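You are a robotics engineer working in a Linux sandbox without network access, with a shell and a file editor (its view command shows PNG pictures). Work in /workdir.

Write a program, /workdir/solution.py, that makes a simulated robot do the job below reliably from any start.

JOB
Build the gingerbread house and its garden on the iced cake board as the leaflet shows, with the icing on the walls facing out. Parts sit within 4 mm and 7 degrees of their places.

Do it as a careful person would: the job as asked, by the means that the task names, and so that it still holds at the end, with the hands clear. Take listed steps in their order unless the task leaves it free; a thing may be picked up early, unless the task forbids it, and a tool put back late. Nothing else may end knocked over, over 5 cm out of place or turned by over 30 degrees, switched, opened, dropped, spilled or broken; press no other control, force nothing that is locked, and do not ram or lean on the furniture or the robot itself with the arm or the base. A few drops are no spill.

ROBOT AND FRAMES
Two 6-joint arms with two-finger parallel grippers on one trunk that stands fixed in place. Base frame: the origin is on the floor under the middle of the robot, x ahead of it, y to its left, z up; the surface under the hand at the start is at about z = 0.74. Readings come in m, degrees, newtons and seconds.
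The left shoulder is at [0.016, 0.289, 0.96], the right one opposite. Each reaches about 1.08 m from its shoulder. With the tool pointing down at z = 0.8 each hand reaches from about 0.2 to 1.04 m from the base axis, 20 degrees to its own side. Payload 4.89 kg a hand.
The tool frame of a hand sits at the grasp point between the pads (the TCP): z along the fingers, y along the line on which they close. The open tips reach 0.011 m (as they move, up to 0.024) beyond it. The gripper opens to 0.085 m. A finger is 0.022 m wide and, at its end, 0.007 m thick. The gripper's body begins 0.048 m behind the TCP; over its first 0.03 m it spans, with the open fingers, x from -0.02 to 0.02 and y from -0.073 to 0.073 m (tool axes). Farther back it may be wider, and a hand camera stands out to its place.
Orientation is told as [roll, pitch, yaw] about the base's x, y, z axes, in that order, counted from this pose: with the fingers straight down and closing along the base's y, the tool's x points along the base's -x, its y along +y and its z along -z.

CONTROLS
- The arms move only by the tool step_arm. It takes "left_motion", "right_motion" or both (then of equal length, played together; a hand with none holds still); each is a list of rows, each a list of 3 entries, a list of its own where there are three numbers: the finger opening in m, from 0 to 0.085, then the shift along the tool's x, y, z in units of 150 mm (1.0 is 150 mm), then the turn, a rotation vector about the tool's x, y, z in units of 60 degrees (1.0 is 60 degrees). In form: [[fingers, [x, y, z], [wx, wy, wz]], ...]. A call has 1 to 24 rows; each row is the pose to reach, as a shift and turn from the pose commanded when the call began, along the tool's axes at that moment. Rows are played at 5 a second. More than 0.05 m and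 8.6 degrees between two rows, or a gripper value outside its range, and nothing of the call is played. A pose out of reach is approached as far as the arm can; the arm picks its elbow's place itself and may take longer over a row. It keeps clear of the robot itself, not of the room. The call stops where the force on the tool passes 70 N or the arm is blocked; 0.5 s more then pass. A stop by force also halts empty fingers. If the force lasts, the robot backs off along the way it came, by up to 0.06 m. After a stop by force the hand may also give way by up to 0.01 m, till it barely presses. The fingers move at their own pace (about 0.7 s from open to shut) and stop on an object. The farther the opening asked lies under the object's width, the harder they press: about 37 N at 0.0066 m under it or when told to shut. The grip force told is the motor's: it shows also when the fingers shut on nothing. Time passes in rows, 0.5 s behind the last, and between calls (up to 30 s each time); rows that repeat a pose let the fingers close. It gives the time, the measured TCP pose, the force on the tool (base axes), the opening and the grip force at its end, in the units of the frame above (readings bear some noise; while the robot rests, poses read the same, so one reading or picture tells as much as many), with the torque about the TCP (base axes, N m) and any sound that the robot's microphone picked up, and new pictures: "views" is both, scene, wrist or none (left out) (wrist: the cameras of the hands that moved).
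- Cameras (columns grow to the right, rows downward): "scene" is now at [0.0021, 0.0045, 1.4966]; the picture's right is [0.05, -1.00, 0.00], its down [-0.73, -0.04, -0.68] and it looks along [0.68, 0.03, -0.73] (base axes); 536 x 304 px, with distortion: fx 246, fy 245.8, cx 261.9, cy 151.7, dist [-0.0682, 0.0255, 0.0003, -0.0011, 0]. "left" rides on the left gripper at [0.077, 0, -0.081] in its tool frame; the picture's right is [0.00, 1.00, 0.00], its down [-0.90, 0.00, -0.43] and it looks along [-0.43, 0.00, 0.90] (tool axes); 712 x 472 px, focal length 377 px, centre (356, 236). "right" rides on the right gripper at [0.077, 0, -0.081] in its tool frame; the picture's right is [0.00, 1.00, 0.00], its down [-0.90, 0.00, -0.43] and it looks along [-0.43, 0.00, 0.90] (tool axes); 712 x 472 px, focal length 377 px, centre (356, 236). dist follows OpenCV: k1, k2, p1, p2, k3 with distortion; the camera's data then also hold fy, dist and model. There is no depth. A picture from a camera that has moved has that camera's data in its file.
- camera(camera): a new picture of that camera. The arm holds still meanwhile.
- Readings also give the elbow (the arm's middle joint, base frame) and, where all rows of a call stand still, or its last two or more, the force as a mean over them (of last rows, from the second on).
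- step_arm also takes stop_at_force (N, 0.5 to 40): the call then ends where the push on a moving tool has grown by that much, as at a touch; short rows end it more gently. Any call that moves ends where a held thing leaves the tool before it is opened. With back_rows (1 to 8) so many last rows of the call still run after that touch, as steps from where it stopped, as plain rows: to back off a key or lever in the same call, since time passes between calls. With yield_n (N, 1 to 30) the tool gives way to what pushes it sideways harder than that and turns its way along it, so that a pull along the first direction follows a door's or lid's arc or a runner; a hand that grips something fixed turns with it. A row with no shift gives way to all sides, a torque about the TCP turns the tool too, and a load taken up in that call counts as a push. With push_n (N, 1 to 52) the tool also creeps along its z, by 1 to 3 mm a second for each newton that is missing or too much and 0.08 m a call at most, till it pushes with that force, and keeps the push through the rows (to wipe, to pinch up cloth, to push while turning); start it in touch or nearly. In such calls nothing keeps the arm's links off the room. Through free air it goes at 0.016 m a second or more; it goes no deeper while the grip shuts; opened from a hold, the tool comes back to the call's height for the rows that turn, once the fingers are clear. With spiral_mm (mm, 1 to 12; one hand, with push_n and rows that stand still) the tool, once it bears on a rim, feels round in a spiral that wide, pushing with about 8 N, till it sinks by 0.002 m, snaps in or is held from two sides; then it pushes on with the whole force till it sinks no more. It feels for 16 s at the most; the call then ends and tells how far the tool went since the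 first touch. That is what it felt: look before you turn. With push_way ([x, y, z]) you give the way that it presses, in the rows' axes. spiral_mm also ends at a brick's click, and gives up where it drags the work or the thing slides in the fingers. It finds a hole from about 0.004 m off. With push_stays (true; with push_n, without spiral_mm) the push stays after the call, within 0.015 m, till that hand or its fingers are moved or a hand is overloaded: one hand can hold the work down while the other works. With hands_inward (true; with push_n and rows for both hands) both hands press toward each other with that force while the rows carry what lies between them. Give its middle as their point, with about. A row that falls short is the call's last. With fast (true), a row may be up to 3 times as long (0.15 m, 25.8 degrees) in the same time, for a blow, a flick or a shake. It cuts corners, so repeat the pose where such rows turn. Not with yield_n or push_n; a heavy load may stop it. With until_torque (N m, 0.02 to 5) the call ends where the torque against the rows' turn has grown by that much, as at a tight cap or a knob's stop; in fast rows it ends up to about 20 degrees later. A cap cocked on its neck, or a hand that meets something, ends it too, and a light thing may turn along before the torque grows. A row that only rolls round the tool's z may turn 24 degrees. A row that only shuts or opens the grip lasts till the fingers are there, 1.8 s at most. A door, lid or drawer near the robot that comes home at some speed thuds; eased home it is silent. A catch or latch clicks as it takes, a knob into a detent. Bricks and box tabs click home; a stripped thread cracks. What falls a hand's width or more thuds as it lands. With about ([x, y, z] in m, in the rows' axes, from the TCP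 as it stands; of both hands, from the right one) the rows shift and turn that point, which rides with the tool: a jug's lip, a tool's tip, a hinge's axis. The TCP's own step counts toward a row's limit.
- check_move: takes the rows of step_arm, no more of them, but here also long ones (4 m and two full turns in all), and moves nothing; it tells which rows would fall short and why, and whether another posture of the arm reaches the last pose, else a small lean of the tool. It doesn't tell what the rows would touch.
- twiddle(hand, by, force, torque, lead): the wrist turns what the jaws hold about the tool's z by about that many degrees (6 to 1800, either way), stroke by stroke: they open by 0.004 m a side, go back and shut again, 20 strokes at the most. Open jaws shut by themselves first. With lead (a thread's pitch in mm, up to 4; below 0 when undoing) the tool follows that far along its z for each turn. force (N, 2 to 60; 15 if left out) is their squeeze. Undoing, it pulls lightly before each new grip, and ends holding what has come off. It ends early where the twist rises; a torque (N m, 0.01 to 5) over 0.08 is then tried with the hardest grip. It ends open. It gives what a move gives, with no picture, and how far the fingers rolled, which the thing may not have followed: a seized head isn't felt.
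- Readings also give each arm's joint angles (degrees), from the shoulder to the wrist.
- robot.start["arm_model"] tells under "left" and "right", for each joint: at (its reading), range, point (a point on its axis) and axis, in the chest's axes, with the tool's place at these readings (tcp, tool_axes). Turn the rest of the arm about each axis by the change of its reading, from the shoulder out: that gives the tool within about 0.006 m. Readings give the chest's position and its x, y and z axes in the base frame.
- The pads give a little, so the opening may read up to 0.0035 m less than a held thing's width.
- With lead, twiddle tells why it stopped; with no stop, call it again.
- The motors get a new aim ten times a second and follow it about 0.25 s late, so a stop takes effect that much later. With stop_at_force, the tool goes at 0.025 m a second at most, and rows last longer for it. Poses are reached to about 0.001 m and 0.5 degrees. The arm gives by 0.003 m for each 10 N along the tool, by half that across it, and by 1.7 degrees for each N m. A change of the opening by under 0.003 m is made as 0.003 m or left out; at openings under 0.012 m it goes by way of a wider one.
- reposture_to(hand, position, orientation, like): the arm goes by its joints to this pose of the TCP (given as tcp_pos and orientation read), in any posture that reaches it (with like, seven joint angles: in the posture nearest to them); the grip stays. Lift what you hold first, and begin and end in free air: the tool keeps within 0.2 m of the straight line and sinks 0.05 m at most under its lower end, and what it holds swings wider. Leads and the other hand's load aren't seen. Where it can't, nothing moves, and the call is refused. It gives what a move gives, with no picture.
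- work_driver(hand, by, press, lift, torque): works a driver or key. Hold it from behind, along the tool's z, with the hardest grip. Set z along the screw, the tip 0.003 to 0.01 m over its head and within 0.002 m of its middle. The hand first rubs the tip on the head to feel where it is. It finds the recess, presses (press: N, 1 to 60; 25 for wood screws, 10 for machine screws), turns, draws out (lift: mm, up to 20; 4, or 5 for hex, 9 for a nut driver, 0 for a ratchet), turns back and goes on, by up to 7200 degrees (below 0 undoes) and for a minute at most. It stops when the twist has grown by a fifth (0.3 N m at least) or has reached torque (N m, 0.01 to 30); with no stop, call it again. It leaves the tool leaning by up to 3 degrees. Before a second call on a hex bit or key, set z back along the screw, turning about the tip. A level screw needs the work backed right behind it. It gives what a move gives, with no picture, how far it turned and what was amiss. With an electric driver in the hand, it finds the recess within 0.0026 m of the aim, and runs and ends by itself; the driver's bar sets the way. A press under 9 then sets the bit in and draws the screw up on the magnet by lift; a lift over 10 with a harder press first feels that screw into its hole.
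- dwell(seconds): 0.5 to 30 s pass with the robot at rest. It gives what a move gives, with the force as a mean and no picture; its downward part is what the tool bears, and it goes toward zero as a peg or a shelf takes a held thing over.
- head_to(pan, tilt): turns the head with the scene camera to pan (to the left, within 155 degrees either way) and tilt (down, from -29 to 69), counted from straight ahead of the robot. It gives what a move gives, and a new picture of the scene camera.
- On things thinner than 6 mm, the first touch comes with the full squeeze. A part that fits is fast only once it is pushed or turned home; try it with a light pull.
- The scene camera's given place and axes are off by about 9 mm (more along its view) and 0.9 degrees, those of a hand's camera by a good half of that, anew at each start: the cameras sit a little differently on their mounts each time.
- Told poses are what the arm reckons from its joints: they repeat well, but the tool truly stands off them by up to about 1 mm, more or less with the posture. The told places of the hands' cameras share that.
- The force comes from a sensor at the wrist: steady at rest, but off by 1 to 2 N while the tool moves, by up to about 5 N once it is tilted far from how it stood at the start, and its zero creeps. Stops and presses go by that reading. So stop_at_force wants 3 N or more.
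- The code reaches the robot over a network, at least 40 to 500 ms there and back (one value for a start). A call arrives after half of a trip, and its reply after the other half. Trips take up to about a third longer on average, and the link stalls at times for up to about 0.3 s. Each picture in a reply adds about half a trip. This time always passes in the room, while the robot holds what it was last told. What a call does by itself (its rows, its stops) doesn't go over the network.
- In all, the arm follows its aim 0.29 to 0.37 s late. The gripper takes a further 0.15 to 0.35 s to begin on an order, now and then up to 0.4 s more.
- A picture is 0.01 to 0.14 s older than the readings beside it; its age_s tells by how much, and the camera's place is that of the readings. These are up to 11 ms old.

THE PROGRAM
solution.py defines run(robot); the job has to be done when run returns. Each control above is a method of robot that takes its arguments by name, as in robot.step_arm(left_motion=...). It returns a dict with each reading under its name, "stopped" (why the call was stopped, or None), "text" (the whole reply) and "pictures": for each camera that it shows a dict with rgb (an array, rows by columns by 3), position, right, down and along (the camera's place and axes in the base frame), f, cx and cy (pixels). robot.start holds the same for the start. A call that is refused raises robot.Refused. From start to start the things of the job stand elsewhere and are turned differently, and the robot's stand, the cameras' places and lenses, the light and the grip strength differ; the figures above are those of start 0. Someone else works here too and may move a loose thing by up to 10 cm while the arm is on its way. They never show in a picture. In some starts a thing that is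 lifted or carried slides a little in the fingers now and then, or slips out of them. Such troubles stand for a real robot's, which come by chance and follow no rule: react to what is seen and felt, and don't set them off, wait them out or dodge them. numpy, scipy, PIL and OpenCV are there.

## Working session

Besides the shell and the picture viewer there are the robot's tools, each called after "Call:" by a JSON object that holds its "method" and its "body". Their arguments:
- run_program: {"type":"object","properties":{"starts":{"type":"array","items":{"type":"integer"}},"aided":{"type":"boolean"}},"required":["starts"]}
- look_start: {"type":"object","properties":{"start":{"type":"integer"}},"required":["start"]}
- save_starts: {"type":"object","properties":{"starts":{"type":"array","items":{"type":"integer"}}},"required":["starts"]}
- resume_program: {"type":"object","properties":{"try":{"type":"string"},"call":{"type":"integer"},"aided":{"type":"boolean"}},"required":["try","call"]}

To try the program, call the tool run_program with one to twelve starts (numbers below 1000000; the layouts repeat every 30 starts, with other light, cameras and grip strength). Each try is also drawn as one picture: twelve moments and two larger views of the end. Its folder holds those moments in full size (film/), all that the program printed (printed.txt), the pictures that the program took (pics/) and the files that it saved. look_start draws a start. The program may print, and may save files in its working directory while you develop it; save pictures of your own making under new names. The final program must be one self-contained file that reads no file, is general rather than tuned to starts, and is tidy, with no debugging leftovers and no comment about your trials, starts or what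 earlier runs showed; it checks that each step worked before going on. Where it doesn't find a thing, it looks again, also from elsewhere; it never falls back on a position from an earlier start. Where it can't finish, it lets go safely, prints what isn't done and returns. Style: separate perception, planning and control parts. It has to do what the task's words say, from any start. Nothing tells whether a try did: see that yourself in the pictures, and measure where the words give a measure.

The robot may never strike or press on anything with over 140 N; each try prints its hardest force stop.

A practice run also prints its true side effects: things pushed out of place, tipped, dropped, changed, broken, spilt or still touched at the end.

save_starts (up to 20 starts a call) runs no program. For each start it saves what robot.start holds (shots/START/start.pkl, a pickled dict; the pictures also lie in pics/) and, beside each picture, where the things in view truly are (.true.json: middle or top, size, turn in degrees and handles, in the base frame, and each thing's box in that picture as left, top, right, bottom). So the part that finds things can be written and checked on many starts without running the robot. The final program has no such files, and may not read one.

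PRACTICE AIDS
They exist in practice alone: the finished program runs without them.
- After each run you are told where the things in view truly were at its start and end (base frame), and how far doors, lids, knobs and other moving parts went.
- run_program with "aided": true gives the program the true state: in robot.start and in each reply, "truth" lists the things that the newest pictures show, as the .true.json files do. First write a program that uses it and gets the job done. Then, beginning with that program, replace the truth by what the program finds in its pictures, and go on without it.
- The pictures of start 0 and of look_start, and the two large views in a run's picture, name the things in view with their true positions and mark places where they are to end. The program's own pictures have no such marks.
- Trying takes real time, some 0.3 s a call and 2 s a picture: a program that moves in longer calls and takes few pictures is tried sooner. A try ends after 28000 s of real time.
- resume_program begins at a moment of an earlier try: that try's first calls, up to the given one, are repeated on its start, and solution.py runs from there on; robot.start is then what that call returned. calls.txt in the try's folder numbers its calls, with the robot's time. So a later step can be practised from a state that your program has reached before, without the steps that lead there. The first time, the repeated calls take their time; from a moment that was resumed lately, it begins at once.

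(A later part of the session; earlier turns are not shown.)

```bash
        return pose(inward * 1.3 * MM * max(0, 4 - kinematics.slack(frame))) @ frame

    lowest = min(start[2, 3], goal[2, 3])
    highest = max(start[2, 3], goal[2, 3], room.floor + 0.2)
    for inward in (0, 0.1, 0.2):
        for height in np.arange(lowest, highest + 0.13, 0.025):
            up, over = above(start, height), above(goal, height)
            across = sweep(kinematics, up, over, 22)
            middle = [pose(-inward * X) @ across[len(across) // 2]] * (inward > 0)
            corners = [start, up, *middle, over, goal]
            widths = [max(openings)] * (len(corners) - 2) + [openings[1]]
            legs = [leg for leg in zip(corners, corners[1:], widths) if np.any(leg[0] != leg[1])]
            if all(free(*leg) for leg in legs):
                return [leg[1] for leg in legs]
    return None


def load_cloud(shape, hold):
    """A held shape as a thin cloud in the tool frame."""
    return apply(hold, np.vstack([shape.corners, shape.cloud[thinned(shape.cloud, 7 * MM)]]))


def stand_off(part_shape, grip):
    """How far (mm) a hand backs off from a grip for its tips to be well clear of the part."""
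    points = apply(inverse(grip.frame), part_shape.cloud) / MM
    return tip_reach(grip.width) - points[np.abs(points[:, 0]) < 25, 2].min() + 18


def wide(grip):
    """The opening with which the fingers come to a grip and leave it."""
    return min(FULLY_OPEN, grip.width + 14)


@dataclass
class Plan:
    arm: "Arm"
    part: Part
    grip: Grip
    place: Place
    turn: float     # which of the equal poses at the place the part is to take
    cost: float


def pose_cost(room, frames, opening):
    """What speaks against an arm's taking these poses; infinite if it can't."""
    kinematics = room.kinematics
    if not all(kinematics.reaches(f) and abs(kinematics.roll(f)) < ROLL_LIMIT for f in frames):
        return np.inf
    clearance = min(room.clearance(frame, opening) for frame in frames)
    slack = min(kinematics.slack(frame) for frame in frames)
    if clearance < 0.5 or slack < 6:
        return np.inf
    return 8 / clearance + 25 / slack + (kinematics.roll(frames[0]) / 150) ** 4


def choose_plan(world, arms, place, parts):
    """The arm, part and grip that suit both the picking up and the putting in; or None."""
    best, seat, kind = None, world.seat(place), place.kind
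    for arm, part in itertools.product(arms, parts):
        room = Room(world, arm.kinematics, without=[part])
        detour = (6 * np.linalg.norm((part.middle() - arm.kinematics.base) * (0.3, 1, 0))
                  + 6 * np.linalg.norm(part.middle() - seat[:3, 3]))
        for grip in sorted(kind.grips, key=lambda grip: grip.cost):
            bound = (best.cost if best else np.inf) - detour - grip.cost
            if bound <= 0:
                break
            back, pick = shift(z=-stand_off(kind.shape, grip)), part.pose @ grip.frame
            picking = pose_cost(room, [pick, pick @ back, shift(z=40) @ pick], wide(grip))
            for angle in kind.turns if picking < bound else ():
                put, hover = (seat @ shift(z=height) @ turn(Z, angle) @ grip.frame
                              for height in (0, kind.entry + HOVER))
                cost = picking + abs(arm.kinematics.roll(pick) - arm.kinematics.roll(put)) / 200
                if cost < bound:
                    cost += pose_cost(room, [put, put @ back, hover], wide(grip))
                if cost < bound:
                    best, bound = Plan(arm, part, grip, place, angle, cost + detour + grip.cost), cost
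    return best


def looking_at(target, azimuth, elevation, distance):
    """The pose of a hand camera that looks along a bearing and down at a target."""
    cosine, sine, _ = bearing(elevation)
    along, right = cosine * bearing(azimuth) - sine * Z, bearing(azimuth + 90)
    return pose(target - distance * along, np.array([right, np.cross(along, right), along]).T)


def viewpoints(room, arm, body, scene, hands, other_eye):
    """Tool poses from which an arm's camera sees a body well, the best first."""
    target, options = body.middle(), []
    chosen = spread_out(body, 120)
    for azimuth, elevation in itertools.product(range(-140, 141, 20), (22, 34, 48)):
        for distance in (0.22, 0.26, 0.31, 0.38):
            eye = looking_at(target, azimuth, elevation, distance)
            frame = eye @ inverse(arm.mount.pose)
            if (arm.outward * (eye[1, 3] - target[1]) > -0.05 and room.kinematics.reaches(frame)
                    and room.clearance(frame, FULLY_OPEN) > 24):
                area = Camera(arm.lens, eye, hands).exposure(body, scene, chosen)[1].sum()
                stereo = np.linalg.norm(np.cross(eye[:3, 2], unit(target - other_eye)))
                way = gap(frame, arm.pose)[0]
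                options.append((np.sqrt(area) * (0.4 + stereo) / (1 + 0.6 * way), frame))
                break
    return [frame for _, frame in sorted(options, key=lambda option: -option[0])]


E
cat > src/50_control.py <<'E'
# ======================================================================================
# Control
# ======================================================================================

class Trouble(Exception):
    """A step didn't work out."""


class Arm:
    """One arm with its gripper and camera."""

    def __init__(self, robot, side):
        start = robot.start
        self.robot, self.side = robot, side
        self.outward = 1 if side == "left" else -1
        chest = pose(start["chest position"], np.array(start["chest axes"]).T)
        self.kinematics = Kinematics(start["arm_model"][side], chest)
        self.offset = np.eye(4)     # from the told pose to the one that the camera bears out
        self.load = self.hold = None
        self.read(start)
        self.opening = min(FULLY_OPEN, round(self.width))
        self.lens = self.picture or robot.camera(camera=side)["pictures"][side]
        self.mount = Body(None, inverse(self.pose) @ camera_pose(self.lens))
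        self.neutral = neutral_colour(self.lens)

    def read(self, reply):
        angles = Rotation.from_euler("xyz", reply[self.side + "_orientation"], degrees=True)
        self.told = pose(reply[self.side + "_tcp_pos"], angles.as_matrix() * (-1, 1, -1))
        self.width = reply[self.side + "_opening"] / MM
        self.squeeze = reply[self.side + "_gripper_force"]
        self.picture = (reply.get("pictures") or {}).get(self.side)
        if self.load:
            self.load.pose = self.pose @ self.hold

    @property
    def pose(self):
        return self.told @ self.offset

    def stance(self):
        return Stance(self.kinematics, self.pose, round(self.width))

    def hand(self):
        return Body(hand_shape(round(self.width)), self.pose)

    def play(self, frames, guard=None, look=False):
        """Moves through poses, one a row. True unless a touch of guard newtons ended it."""
        frames = list(frames) + list(frames[-1:]) * (2 if look else 1)
        origin = self.pose
        while frames:
            batch, frames = frames[:21], frames[21:]
            steps = [inverse(origin) @ frame for frame in batch]
            rows = [[self.opening * MM, (step[:3, 3] / 0.15).tolist(),
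                     (np.degrees(turn_vector(step[:3, :3])) / 60).tolist()] for step in steps]
            options = {self.side + "_motion": rows}
            if guard:
                options["stop_at_force"] = guard
            if look and not frames:
                options["views"] = "wrist"
            reply = self.robot.step_arm(**options)
            self.read(reply)
            if self.load and "left the tool" in (reply["stopped"] or ""):
                name, self.load = self.load.kind.name, None
                raise Trouble(f"the {name} slipped out of the fingers")
            if reply["stopped"] and guard:
                self.picture = None
                return False
            distance, angle = gap(self.pose, batch[-1])
            if reply["stopped"] or distance > 8 * MM or angle > 3:
                raise Trouble(f"the {self.side} arm didn't get through: {reply['stopped']}")
            origin = batch[-1]
        return True

    def follow(self, corners, opening=None, look=False):
        """Travels through free air."""
        self.opening = opening or self.opening
        frames = []
        for a, b in zip([self.pose, *corners], corners):
            frames += frames[-1:] + sweep(self.kinematics, a, b, 36 if self.load else 47)
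        self.play(frames or [self.pose], look=look)

    def glide(self, goal, speed, guard=None, look=False):
        """A short straight move at so many millimetres a second."""
        start = self.pose
        distance, angle = gap(start, goal)
        count = int(max(5 * distance / MM / speed, angle / 3)) + 1
        twist = turn_vector(start[:3, :3].T @ goal[:3, :3])
        shares = np.arange(1, count + 1) / count
        return self.play([pose(start[:3, 3] + share * (goal - start)[:3, 3],
                               start[:3, :3] @ spin(share * twist)) for share in shares], guard, look)

    def settle(self, goal, speed, guard):
        """Glides to a pose and takes up what the arm falls short of it."""
        for _ in range(3):
            if not self.glide(goal, speed, guard):
                return False
            distance, angle = gap(self.pose, goal)
            if distance < 0.5 * MM and angle < 0.4:
                break
        return True

    def fingers(self, opening):
        self.opening = opening
        self.play([self.pose])

    def pinch(self, grip):
        """Shuts gently, as the parts are brittle. True if something of the right width is held."""
        for attempt in range(5):
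            if attempt:
                self.fingers(grip.width + 7 + attempt)
            self.fingers(grip.width - grip.squeeze)
            if self.squeeze > 2 - 0.3 * attempt:
                return abs(self.width - grip.width) < 2.5
            if self.width < grip.width - max(0.8, grip.squeeze - 0.5):
                break
        return False


E
cat > src/60_job.py <<'E'
# ======================================================================================
# The job
# ======================================================================================

class Builder:
    def __init__(self, robot):
        self.robot = robot
        self.world = World()
        self.arms = [Arm(robot, "left"), Arm(robot, "right")]
        self.headroom = 125     # over the table, till all that stands on it has been found

    def other(self, arm):
        return self.arms[arm is self.arms[0]]

    # ---- moving and looking ----------------------------------------------------------

    def room(self, arm, stances=()):
        return Room(self.world, arm.kinematics, [self.other(arm).stance(), *stances],
                    [arm.load], self.headroom)

    def try_travel(self, arm, goals, opening=None, look=False):
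        """Takes an arm to the first of the goals to which there is a free way."""
        room = self.room(arm)
        load = load_cloud(arm.load.shape, arm.hold) if arm.load else None
        openings = round(arm.width), round(opening or arm.width)
        for goal in goals:
            if arm.kinematics.reaches(goal) and room.clearance(goal, openings[1], load) > 0:
                corners = route(room, arm.pose, goal, openings, load)
                if corners is not None:
                    arm.offset = np.eye(4)
                    arm.follow(corners, opening, look)
                    return True
        return False

    def travel(self, arm, goals, opening=None, look=False):
        if not self.try_travel(arm, goals, opening, look):
            self.park(self.other(arm))
            if not self.try_travel(arm, goals, opening, look):
                raise Trouble(f"the {arm.side} arm has no free way")

    def park(self, arm):
        """Takes an arm up and to its own side, clear of the board."""
        goals = []
        for back, out, up in itertools.product((0.12, 0.2), (0.4, 0.3), (0.26, 0.33)):
            place = self.world.board.pose[:3, 3] + (-back, arm.outward * out, up)
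            place[0] = max(place[0], 0.42)
            goals.append(arm.kinematics.tool(place, -Z, np.clip(arm.kinematics.roll(arm.pose), -90, 90)))
        return self.try_travel(arm, goals)

    def view(self, arm):
        picture = arm.picture or self.robot.camera(camera=arm.side)["pictures"][arm.side]
        arm.picture = None
        return View(picture, arm.pose @ arm.mount.pose, arm.neutral, [a.hand() for a in self.arms])

    def look_around(self, arm, target, angles):
        """Views of a point from about these (azimuth, elevation, distance), as far as they can be had."""
        views = []
        for azimuth, elevation, distance in angles:
            goals = [looking_at(target, azimuth * share, elevation + steeper, distance + farther)
                     @ inverse(arm.mount.pose) for share, steeper, farther
                     in itertools.product((1, 0.7, 0.4), (0, -12, 12, -24), (0, 0.05))]
            room = self.room(arm)
            goals = [goal for goal in goals if room.clearance(goal, FULLY_OPEN) > 12]
            if self.try_travel(arm, goals, FULLY_OPEN, look=True):
                views.append(self.view(arm))
        return views

    # ---- finding the kit -------------------------------------------------------------

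    def find_board(self):
        """A first, rough place for the board, from the head's camera."""
        world, picture = self.world, self.robot.start["pictures"]["scene"]
        for pan, tilt in ((0, 48), (30, 50), (-30, 50), (0, 65), (0, 48)):
            view = View(picture, camera_pose(picture), neutral_colour(picture),
                        [arm.hand() for arm in self.arms])
            world.board.pose = board_candidate([view], world.board.shape, (0.65, 0), 0.6,
                                               TABLE_Z + BOARD_HEIGHT * MM)
            if world.board.pose is not None:
                return
            for arm in self.arms:
                aside = (0.5, 0.45 * arm.outward, TABLE_Z + 0.35)
                arm.follow([arm.kinematics.tool(np.array(aside), -Z, 0)])
            picture = self.robot.head_to(pan=pan, tilt=tilt)["pictures"]["scene"]
        raise Trouble("the cake board is nowhere to be seen")

    def adjust(self, seen, bodies, freedoms, reaches, millimetres):
        """Fits bodies to the views of both hands, and with them how each camera sits."""
        views = sum(seen.values(), [])
        mounts = [Freedom(millimetres, millimetres / 8, (arm.mount.pose, [arm.mount]),
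                          *((view.pose, [view]) for view in own)) for arm, own in seen.items()]
        postures = [own_freedom(view, 0.4, 0.06) for view in views]
        fit(views, bodies, self.world.scene(), freedoms + mounts + postures, reaches)

    def calibrate(self, arm, seen):
        """Looks at the board from several sides to learn its place and the camera's."""
        board, side = self.world.board, arm.outward
        for distance in (0.3, 0.36):
            angles = [(25 * side, 46, distance), (-35 * side, 75, distance),
                      (-60 * side, 42, distance + 0.03), (-115 * side, 50, distance)]
            views = self.look_around(arm, board.pose[:3, 3], angles)
            starts = [board.pose]
            if not seen:
                found = board_candidate(views, board.shape, board.pose[:2, 3], 0.3, board.pose[2, 3])
                starts = [(board.pose if found is None else found) @ turn(Z, a) for a in (0, 180)]
            things = [board, arm.mount, *views]
            before, results = [thing.pose for thing in things[1:]], []
            for start in starts:
                for thing, frame in zip(things, [start, *before]):
                    thing.pose = frame
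                spread = ((1, 1, 0.3), (0.01, 0.01, 0.3)) if seen else ((15, 15, 1), (0.01, 0.01, 4))
                self.adjust({arm: views}, [board], [own_freedom(board, *spread)], (24, 14, 8, 4, 2), 6)
                results.append((agreement(views, board, [board]), [thing.pose for thing in things]))
            score, frames = max(results, key=lambda result: result[0])
            for thing, frame in zip(things, frames):
                thing.pose = frame
            if score > 0.6 and len(views) > 2:
                seen[arm] = views
                return
            arm.mount.pose = before[0]
        raise Trouble(f"the {arm.side} camera can't make out the board")

    def search(self, views, centre):
        """Adds to the stock the lacking parts that these views show round a point."""
        world, carving = self.world, Carving(views, centre, 0.26)
        for kind in world.kinds.values():
            if views and world.lacking(kind) > 0:
                for part in find_parts(carving, kind, world.lacking(kind), world.scene(), world.table_z):
                    world.stock.append(part)
                    world.holders += holder_of(part)

    def search_beside_board(self, arm, ahead=0.0, out=0.33, twist=0):
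        centre = self.world.board.pose[:3, 3] + (ahead, arm.outward * out, 0.02)
        angles = [((azimuth + twist) * arm.outward, elevation, 0.36)
                  for azimuth, elevation in ((-65, 55), (-15, 72), (10, 48), (55, 55))]
        views = self.look_around(arm, centre, angles)
        self.search(views, centre)
        return views

    def survey(self):
        world, seen = self.world, {}
        self.find_board()
        self.park(self.arms[1])
        for arm in self.arms:
            self.calibrate(arm, seen)
            seen[arm] += self.search_beside_board(arm)
        for (ahead, out, twist), arm in itertools.product(((-0.1, 0.38, 20), (0.08, 0.28, -20)), self.arms):
            if any(world.lacking(kind) for kind in world.kinds.values()):
                seen[arm] += self.search_beside_board(arm, ahead, out, twist)
        freedoms = [level_freedom(part.middle(), [part], (2, 2, 0.5), 2) for part in world.stock]
        freedoms.append(own_freedom(world.board, (1, 1, 0.3), (0.02, 0.02, 0.3)))
        self.adjust(seen, [world.board, *world.stock], freedoms, (3, 2), 1.5)
        self.headroom = TRAY_HEIGHT

    # ---- measuring on the board ------------------------------------------------------

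    def measure(self, arms, loose=(), play=0.5):
        """Looks with these hands and brings the site, the hands and their loads up to date."""
        world, seen = self.world, {arm: self.view(arm) for arm in arms}
        views, scene, site = list(seen.values()), world.scene(), world.site()
        loads = [arm.load for arm in arms if arm.load]

        def freedoms():
            return [Freedom((1, 1, 0.05), (0.01, 0.01, 0.4), (world.board.pose, site)),
                    *(Freedom(0.7, 0.12, (view.pose, [view] + [arm.load] * bool(arm.load)))
                      for arm, view in seen.items())]

        shared = freedoms()
        fit(views, site, scene, shared, (6, 3))
        for arm in arms:
            if arm.load:
                find_in_hand(views, arm, scene)
                shared.append(hold_freedom(arm, 0.5))
        shared += [level_freedom(part.middle(), [part], play, 1.5 * play) for part in loose]
        fit(views, site + loads, scene, shared, (6, 3, 2) if play > 1 else (3, 2))
        for arm, view in seen.items():
            arm.offset = inverse(arm.told) @ view.pose @ inverse(arm.mount.pose)
            if arm.load:
                arm.hold = inverse(arm.pose) @ arm.load.pose
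        return views

    # ---- one part --------------------------------------------------------------------

    def post_watcher(self, plan):
        """Brings the other hand to where its camera will see the part go in."""
        arm, watcher, kind = plan.arm, self.other(plan.arm), plan.part.kind
        seat = self.world.seat(plan.place) @ turn(Z, plan.turn)
        ghost = Body(kind.shape, seat @ shift(z=kind.entry + HOVER))
        put, hover = seat @ plan.grip.frame, ghost.pose @ plan.grip.frame
        away = put @ shift(z=-stand_off(kind.shape, plan.grip))
        stances = [Stance(arm.kinematics, frame, wide(plan.grip))
                   for frame in (put, away, shift(z=30) @ hover)]
        self.world.holders.append(ghost)
        room, scene = self.room(watcher, stances), self.world.scene()
        self.world.holders.remove(ghost)
        goals = viewpoints(room, watcher, ghost, scene, [Body(hand_shape(plan.grip.width), hover)],
                           (hover @ arm.mount.pose)[:3, 3])
        if not self.try_travel(watcher, goals[:6], FULLY_OPEN):
            raise Trouble(f"the {watcher.side} hand finds no place to watch from")

    def fetch(self, plan):
        """Looks at the part once more from just over it, grips it and lifts it."""
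        arm, part, grip = plan.arm, plan.part, plan.grip
        back = shift(z=-stand_off(part.shape, grip))
        self.travel(arm, [part.pose @ grip.frame @ back], wide(grip))
        self.post_watcher(plan)
        view, scene = self.view(arm), self.world.scene()
        fit([view], [part], scene, [level_freedom(part.middle(), [part], (2, 2, 0.4), (0.5, 0.5, 2))],
            (8, 4, 3, 2))
        if agreement([view], part, scene) * coverage([view], part, scene) < 0.3:
            raise Trouble(f"the {part.kind.name} isn't where it was")
        goal = part.pose @ grip.frame
        if not (arm.glide(goal @ shift(z=-4), 25, 5) and arm.settle(goal, 15, 5) and arm.pinch(grip)):
            arm.fingers(wide(grip))
            arm.glide(arm.pose @ back, 40)
            raise Trouble(f"the fingers got no hold of the {part.kind.name}")
        arm.load, arm.hold = part, between_pads(inverse(arm.pose) @ part.pose, grip)
        start = arm.pose
        arm.play([shift(z=height) @ start for height in (1.5, 4, 8, 13, 19, 26, 33, 40)])

    def put_in(self, plan):
        """Carries the part over its place, lines it up and lowers it till it sits."""
        world, arm, part, place = self.world, plan.arm, plan.part, plan.place
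        kind, supports = part.kind, [world.built[support] for support in place.supports]
        hover = world.seat(place) @ turn(Z, plan.turn) @ shift(z=kind.entry + HOVER)
        self.travel(arm, [hover @ inverse(arm.hold)], look=True)

        def seat():
            return nearest_turn(kind, world.seat(place), part.pose)

        def tool(height, aside=(0, 0)):
            return seat() @ shift(*aside, height) @ inverse(arm.hold)

        def short_of_seat():
            foot = kind.shape.corners * (len(kind.turns) <= 2)
            return (apply(inverse(seat()) @ part.pose, foot) - foot)[:, 2].max() / MM

        for aside in ((0, 0), (0, 0), (1, 0), (-1, 0), (0, 1), (0, -1)):
            self.measure(self.arms, supports)
            if gap(arm.pose, tool(kind.entry + HOVER))[1] > 3:
                arm.glide(tool(kind.entry + HOVER), 25, 4, look=True)
                self.measure(self.arms, supports)
            _ = (arm.settle(tool(kind.entry + 3, aside), 20, 4)
                 and (kind.entry < 40 or arm.glide(tool(kind.entry / 2 + 3, aside), 15, 4))
                 and arm.glide(tool(2, aside), 10, 4) and arm.glide(tool(-0.3, aside), 5, 3, look=True))
            self.measure(self.arms, supports)
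            if short_of_seat() < 1.6:
                return
            arm.glide(tool(kind.entry + 6), 20, look=True)
        raise Trouble(f"the {kind.name} doesn't go into its place")

    def let_go(self, plan):
        world, arm, part = self.world, plan.arm, plan.part
        arm.load = None
        arm.fingers(wide(plan.grip) - 4)
        world.stock.remove(part)
        world.built[plan.place] = part
        arm.glide(arm.pose @ shift(z=-stand_off(part.shape, plan.grip)), 50, look=True)
        views = self.measure(self.arms, [part], play=2)
        distance, angle = world.misfit(plan.place, part)
        if distance > 3.3 or angle > 6 or coverage(views, part, world.scene()) < 0.6:
            print(f"The {part.kind.name} sits {distance:.1f} mm and {angle:.0f} degrees off.")

    def fill(self, place):
        parts = [part for part in self.world.stock if part.kind is place.kind]
        plan = choose_plan(self.world, self.arms, place, parts)
        if not plan:
            raise Trouble(f"no hand can take a {place.kind.name} to its place")
        self.fetch(plan)
        self.put_in(plan)
        self.let_go(plan)

    def build(self):
        self.survey()
        for place in self.world.places:
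            if all(support in self.world.built for support in place.supports):
                try:
                    self.fill(place)
                except Trouble as trouble:
                    print(f"Trouble: {trouble}.")
                    if any(arm.load for arm in self.arms):
                        return
        for arm in self.arms:
            self.park(arm)


def run(robot):
    Builder(robot).build()
E
python - <<'E'
s=open('/workdir/src/38_world.py').read()
s+='''def between_pads(hold, grip):
    """A part's pose in the tool frame, once the pads have squared it up and centred it."""
    pad = shift(z=tip_reach(grip.width) - 10)
    error = inverse(pad) @ hold @ grip.frame @ pad
    error = pose(error[:3, 3] * (1, 0, 1), spin(turn_vector(error[:3, :3]) * Y))
    return pad @ error @ inverse(grip.frame @ pad)


def hold_freedom(arm, scale):
    """How a held part can slide and turn between the pads."""
    pad = arm.pose @ shift(z=tip_reach(arm.width) - 10)
    roll = 4 if arm.width > 16.5 else 0.5
    return Freedom(scale * np.array([3, 0.5, 3]), scale * np.array([0.8, 4, roll]), (pad, [arm.load]))


def find_in_hand(views, arm, scene):
    """Fits a held part, which may have slid in the fingers; gives how well it then matches."""
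    part, pad = arm.load, arm.pose @ shift(z=tip_reach(arm.width) - 10)
    known, results = part.pose, []
    for slide, pitch in ((0, 0), (5, 0), (-5, 0), (10, 0), (3, 9), (3, -9), (8, 18), (8, -18)):
        part.pose = pad @ shift(z=slide) @ turn(Y, pitch) @ inverse(pad) @ known
        fit(views, [part], scene, [hold_freedom(arm, 1)], (10, 6, 4, 2))
        results.append((agreement(views, part, scene) * coverage(views, part, scene), part.pose))
        if results[-1][0] > 0.6:
            break
    score, part.pose = max(results, key=lambda result: result[0])
    return score


'''
open('/workdir/src/38_world.py','w').write(s)
E
cat > dev/debug.py <<'E'


# ---- practice-only logging ----
import pickle as _pk, time as _tm
np.set_printoptions(precision=1, suppress=True, linewidth=200)
def _six(T): return np.r_[T[:3, 3] * 1000, np.degrees(turn_vector(T[:3, :3]))]
class _Rec:
    def __init__(s, r):
        s.r = r; s.start = r.start; s.Refused = r.Refused; s.n = 0; s.t = 0
        s.f = None if getattr(r, 'offline', 0) else open('replies.pkl', 'wb'); s.put('start', {}, r.start)
    def put(s, name, kw, o):
        if s.f: _pk.dump((s.n, name, kw, {**o, 'pictures': {c: {k: v for k, v in p.items() if k != 'rgb'} for c, p in (o.get('pictures') or {}).items()}}), s.f); s.f.flush()
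    def __getattr__(s, name):
        def call(**kw):
            o = getattr(s.r, name)(**kw); s.n += 1; s.t = o.get('time_s', s.t); s.put(name, kw, o)
            for c, p in (o.get('pictures') or {}).items(): p['tag'] = f'{s.n:03d}_{c}'
            if o.get('stopped') or o.get('heard'): _log('   !', (o.get('stopped') or '')[:90], o.get('heard'), o.get('left_force'), o.get('right_force'))
            return o
        return call
_R = None; _SN = []
def _log(*a): print(f'[{_R.n} {_R.t:.0f}s c{_tm.process_time():.0f}]', *a, flush=True)
def _after(cls, name, f):
    old = getattr(cls, name)
    def new(s, *a, **k):
        r = old(s, *a, **k); f(s, r, *a, **k); return r
    setattr(cls, name, new)
def _snap(b, label, views):
    w = b.world
    ent = (label, [(v.tag, v.pose, v.neutral, [(next(o for o in range(86) if hand_boxes(o)[0][0, 1] * MM >= h.shape.solids[0].vertices[:, 1].min() - 1e-6), h.pose) for h in v.hands]) for v in views], w.board.pose,
           [(p.kind.name, p.pose, 'built') for p in w.built.values()] + [(p.kind.name, p.pose, 'held' if any(a.load is p for a in b.arms) else 'stock') for p in w.stock],
           [(next(k.name for k in w.kinds.values() if k.holder is h.shape), h.pose) for h in w.holders])
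    _SN.append(ent)
    if _R.f:
        with open('snaps.pkl', 'ab') as f: _pk.dump(ent, f)
def _v(s, r, picture, frame, neutral, *a, **k): s.tag = picture.get('tag'); s.neutral = neutral
_after(View, '__init__', _v)
def _cal(b, r, arm, seen): _log('calib', arm.side, _six(inverse(pose([.077, 0, -.081], np.array([[0, 1, 0], [-.9026, 0, -.4305], [-.4305, 0, .9026]]).T)) @ arm.mount.pose), 'board', _six(b.world.board.pose), round(agreement(seen[arm], b.world.board, [b.world.board]), 2)); _snap(b, 'calib', seen[arm])
_after(Builder, 'calibrate', _cal)
def _se(b, r, views, centre, *a, **k):
    sc = b.world.scene(); _log('search', len(views), ' '.join(f'{p.kind.name[:6]}:{merit(views, p, sc):.2f}' for p in b.world.stock if np.abs(p.middle() - centre).max() < .26)); _snap(b, 'search', views)
_after(Builder, 'search', _se)
def _su(b, r):
    for p in b.world.stock: print('   ', p.kind.name, p.middle() * 1000, _six(p.pose)[3:])
_after(Builder, 'survey', _su)
_cp = choose_plan
def choose_plan(world, arms, place, parts, *a, **k):
    global _PL
    p = _PL = _cp(world, arms, place, parts, *a, **k)
    if p: _log('PLAN', world.places.index(place), place.kind.name, p.arm.side, 'lean', round(np.degrees(np.arccos(np.clip(-p.grip.frame[2, 2], -1, 1)))), 'at', p.grip.frame[:3, 3] * 1000, 'rolls', round(p.arm.kinematics.roll(p.part.pose @ p.grip.frame)), round(p.arm.kinematics.roll(world.seat(place) @ turn(Z, p.turn) @ p.grip.frame)), 'cost', round(p.cost, 1))
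    return p
_after(Arm, 'fingers', lambda s, r, o: o < s.width + .5 and o < 33 and s.squeeze + (o < 13) > .9 and _log('   fingers', round(o, 2), round(s.width, 1), s.squeeze))
def _vw(b, r, arm): b.lastview = r
_after(Builder, 'view', _vw)
_pi = Arm.pinch
def _pinch(s, grip):
    if _PL and not _B.other(s).load:
        sc = _B.world.scene(); v = [_B.lastview]; _snap(_B, 'pick ' + _PL.part.kind.name, v)
        _log('   pick agr', round(agreement(v, _PL.part, sc), 2), 'cov', round(coverage(v, _PL.part, sc), 2), 'err', _six(inverse(_PL.part.pose @ grip.frame) @ s.pose))
    return _pi(s, grip)
Arm.pinch = _pinch
def _me(b, views, arms, *a, **k):
    w = b.world; sc = w.scene(); p = _PL.part if _PL else None; _snap(b, 'measure ' + (p.kind.name if p else ''), views)
    if p not in sc: return
    _log('   rel', _six(inverse(nearest_turn(p.kind, w.seat(_PL.place), p.pose)) @ p.pose), 'slid', _six(_PL.arm.hold @ _PL.grip.frame) if _PL.arm.load else np.array(w.misfit(_PL.place, p)),
         'agr', *[f'{agreement([v], p, sc):.2f}' for v in views], 'cov', f'{coverage(views, p, sc):.2f}', 'board', *[f'{agreement([v], w.board, sc):.2f}' for v in views], 'off', *[f'{np.linalg.norm(a.offset[:3, 3]) * 1000:.1f}' for a in arms])
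_after(Builder, 'measure', _me)
def _bi(b, r, *a):
    global _B; _B = b
_after(Builder, '__init__', _bi)
_run = run; _PL = None
def run(robot):
    global _R
    _R = _Rec(robot); _run(_R); _log('END built', len(_B.world.built))
E
cat > dev/mock.py <<'E'
import sys
exec(open('/workdir/dev/lib.py').read())
RGB={WHITE:(1.25,1.25,1.22),BLACK:(.17,.16,.15),LAWN:(.7,.92,.53),STONE:(.7,.47,.36),GINGER:(.85,.54,.32),CHOCOLATE:(.5,.38,.33),AMBER:(.9,.65,.34),GREEN:(.31,.58,.34),RED:(1.2,.42,.35),YELLOW:(1.25,1.03,.24)}
NOM=pose([.077,0,-.081],np.array([[0,1,0],[-.9026,0,-.4305],[-.4305,0,.9026]]).T); NOM[:3,:3]=Rotation.from_matrix(NOM[:3,:3]).as_matrix()
def iced(k):
    ex=[]
    for side,(x0,x1),(z0,z1),on in k.icing:
        if on:
            for s in (-1,1):
                for z in np.linspace(z0+1,z1-1,3): ex.append(block((min(s*x0,s*x1),side*4-.5,z-1.4),(max(s*x0,s*x1),side*4+.5,z+1.4),WHITE))
                for x in np.linspace(x0+1,x1-1,2): ex.append(block((s*x-1.2,side*4-.5,z0),(s*x+1.2,side*4+.5,z1),WHITE))
    return Shape(k.shape.solids+ex) if ex else k.shape
class Mock:
    offline=True
    class Refused(Exception): pass
    def __init__(s,n,events=()):
        s.rng=np.random.default_rng(n); st=pickle.load(open(f'/workdir/shots/{n%30}/start.pkl','rb')); s.st=st; s.events=list(events)
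        s.K=make_kinds(); s.places=make_places(s.K); s.board,s.parts=true_layout(n,s.K,board_shape()); s.holders=[h for p in s.parts for h in holder_of(p)]; s.look={k:iced(k) for k in s.K.values()}
        H=('left','right'); s.cmd={h:told(st,h) for h in H}; s.tcp=dict(s.cmd); s.open={h:85. for h in H}; s.held={h:None for h in H}; s.t=0; s.pics=0; s.calls=0; s.store={}
        s.mount={h:NOM@pose(s.rng.normal(0,.004,3),spin(s.rng.normal(0,.006,3))) for h in H}; s.kin={h:Kinematics(st['arm_model'][h],pose([0,0,.96])) for h in H}
        s.start={**st,**s.reply(H)}; s.start['pictures']['scene']=st['pictures']['scene']; s.hits=[]
    def true(s,h): p=s.tcp[h][:3,3]; return pose(.0005*np.sin(p[[1,2,0]]*7+(h=='left')*2+s.tcp[h][:3,0]))@s.tcp[h]
    def pic(s,h):
        s.pics+=1; T=s.tcp[h]@NOM; d=dict(position=T[:3,3],right=T[:3,0],down=T[:3,1],along=T[:3,2],f=376.8,cx=356.,cy=236.,rgb=np.zeros((472,712,3)))
        col,own,sh=render(Camera(d,s.true(h)@s.mount[h]),[s.board]+s.holders+[Body(s.look[p.kind],p.pose) for p in s.parts]+[Body(hand_shape(round(s.open[g])),s.true(g)) for g in s.tcp],2)
        im=np.array([RGB[c] for c in range(10)]+[(1,1,1)],np.float32)[col]*sh[:,:,None]
        im=cv2.GaussianBlur(cv2.resize(im,(712,472),interpolation=cv2.INTER_AREA),(0,0),.7)*np.float32([180,170,158]); d['rgb']=np.clip(im,0,255).astype(np.uint8); s.store[f'{s.calls:03d}_{h}']=cv2.imencode('.png',d['rgb'][:,:,::-1])[1]; return d
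    def reply(s,cams=(),stopped=None):
        o=dict(stopped=stopped,time_s=s.t,pictures={h:s.pic(h) for h in cams})
        for h,T in s.tcp.items():
            o[h+'_tcp_pos']=np.round(T[:3,3],4).tolist(); o[h+'_orientation']=np.round(Rotation.from_matrix(T[:3,:3]*(-1,1,-1)).as_euler('xyz',degrees=True),1).tolist()
            o[h+'_opening']=s.open[h]*MM; o[h+'_gripper_force']=3.5*bool(s.held[h]); o[h+'_force']=[0,0,0]
        return o
    def camera(s,camera): s.t+=.4; s.calls+=1; return s.reply([camera])
    def step_arm(s,views=None,stop_at_force=None,**kw):
        s.calls+=1; (k,rows),=kw.items(); h=k[:-7]; C=s.cmd[h]; assert len(rows)<=24; prev=np.eye(4); stopped=None
        for op,d,w in rows:
            D=pose(np.array(d)*.15,spin(np.radians(np.array(w)*60))); a,b=gap(prev,D); prev=D
            if a>.05 or b>8.6 or not 0<=op<=.085: raise s.Refused(f'{a} {b} {op}')
        for op,d,w in rows:
            T=C@pose(np.array(d)*.15,spin(np.radians(np.array(w)*60))); moved=gap(T,s.cmd[h])[0]; s.t+=max(.2,moved/.025*bool(stop_at_force)); op/=MM
            if s.kin[h].slack(T)<-6 or abs(s.kin[h].roll(T))>175: print('MOCK unreachable',h); break
            if moved>1e-5 or gap(T,s.cmd[h])[1]>.01: s.tcp[h]=pose(-.0005*unit(T[:3,3]-s.cmd[h][:3,3])+s.rng.normal(0,.0001,3))@T
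            s.cmd[h]=T; F=s.true(h)
            if s.held[h]:
                p,hold=s.held[h]; p.pose=F@hold
                if op>s.open[h]+1:
                    s.held[h]=None; s.open[h]=op
                    if not any(s.held.values()): s.settle(p)
            elif op<s.open[h]:
                was=s.open[h]; s.open[h]=op; s.t+=.5
                for p in s.parts:
                    L=apply(inverse(F),p.cloud())/MM; L=L[(abs(L[:,0])<11)&(L[:,2]<tip_reach(op))&(L[:,2]>tip_reach(op)-38)&(abs(L[:,1])<was/2)]
                    if len(L) and np.ptp(L[:,1])>op:
                        g=min(p.kind.grips+getattr(p.kind,'spare_grips',[]),key=lambda g:gap(p.pose@g.frame,F)[1]+gap(p.pose@g.frame,F)[0]*1000); s.open[h]=g.width-.2; hold=inverse(F)@p.pose
                        s.held[h]=(p,between_pads(hold,g) if len(p.kind.turns)<3 else shift(y=-(L[:,1].max()+L[:,1].min())/2)@hold)
            else: s.open[h]=op
            for e in list(s.events):
                r=e(s,h)
                if r: s.events.remove(e); stopped=r if isinstance(r,str) else None
            for p in s.parts:
                if s.held[h] and p is s.held[h][0]: continue
                if np.linalg.norm(p.middle()-F[:3,3])<.22:
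                    if box_distance(apply(inverse(F),p.cloud()),round(s.open[h])).min()<.01: s.hits.append((s.calls,h,p.kind.name))
                    if s.held[h] and not stop_at_force and moved>.009 and cKDTree(p.cloud()).query(s.held[h][0].cloud()[::3],distance_upper_bound=.003)[0].min()<.003: s.hits.append((s.calls,'load',p.kind.name))
            if stopped: break
        s.t+=.8; return s.reply([h] if views else [],stopped)
    def settle(s,p):
        for pl in s.places:
            if pl.kind is p.kind:
                I=nearest_turn(p.kind,s.board.pose@pl.pose,p.pose); e=six(inverse(I)@p.pose)
                if np.linalg.norm(e[:3])<6: s.errs.append(np.abs(e)); p.pose=I@shift(*np.clip(e[:2],-.6,.6),0); return
        print('MOCK let go elsewhere',p.kind.name,six(p.pose))
if __name__=='__main__':
    exec(open('/workdir/dev/debug.py').read())
    for n in map(int,sys.argv[1:]):
        m=Mock(n); m.errs=[]; t=time.time(); run(m); print('MOCK',n,'placed',len(m.errs),'maxerr',np.max(m.errs,0) if m.errs else 0,'sim',round(m.t),'pics',m.pics,'calls',m.calls,'hits',sorted(set(m.hits)),'real',round(time.time()-t),flush=True)
        pickle.dump((m.store,_SN),open('/tmp/mock.pkl','wb')); _SN.clear()
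E
export OMP_NUM_THREADS=1 OPENBLAS_NUM_THREADS=1; timeout 550 python dev/mock.py 0 2>&1 | cut -c1-200
```

```text
Traceback (most recent call last):
  File "/workdir/dev/mock.py", line 77, in <module>
    m=Mock(n); m.errs=[]; t=time.time(); run(m); print('MOCK',n,'placed',len(m.errs),'maxerr',np.max(m.errs,0) if m.errs else 0,'sim',round(m.t),'pics',m.pics,'calls',m.calls,'hits',sorted(set(m.hits)
                                         ~~~^^^
  File "<string>", line 73, in run
  File "/workdir/src/60_job.py", line 287, in run
    Builder(robot).build()
    ~~~~~~~~~~~~~~~~~~~~^^
  File "/workdir/src/60_job.py", line 273, in build
    self.survey()
    ~~~~~~~~~~~^^
  File "<string>", line 25, in new
  File "/workdir/src/60_job.py", line 144, in survey
    self.calibrate(arm, seen)
    ~~~~~~~~~~~~~~^^^^^^^^^^^
  File "<string>", line 25, in new
  File "/workdir/src/60_job.py", line 103, in calibrate
    found = board_candidate(views, board.shape, board.pose[:2, 3], 0.3, board.pose[2, 3])
  File "/workdir/src/38_world.py", line 59, in board_candidate
    found = carving.candidates(shape, pose(Z * height), range(0, 180, 3), 1)
  File "/workdir/src/35_search.py", line 93, in candidates
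    score = sum(cv2.filter2D(self.layer(colour, height), -1, kernel,
  File "/workdir/src/35_search.py", line 93, in <genexpr>
    score = sum(cv2.filter2D(self.layer(colour, height), -1, kernel,
                ~~~~~~~~~~~~^^^^^^^^^^^^^^^^^^^^^^^^^^^^^^^^^^^^^^^^
cv2.error: OpenCV(4.12.0) :-1: error: (-5:Bad argument) in function 'filter2D'
> Overload resolution failed:
>  - src is not a numpy array, neither a scalar
>  - Expected Ptr<cv::UMat> for argument 'src'
```

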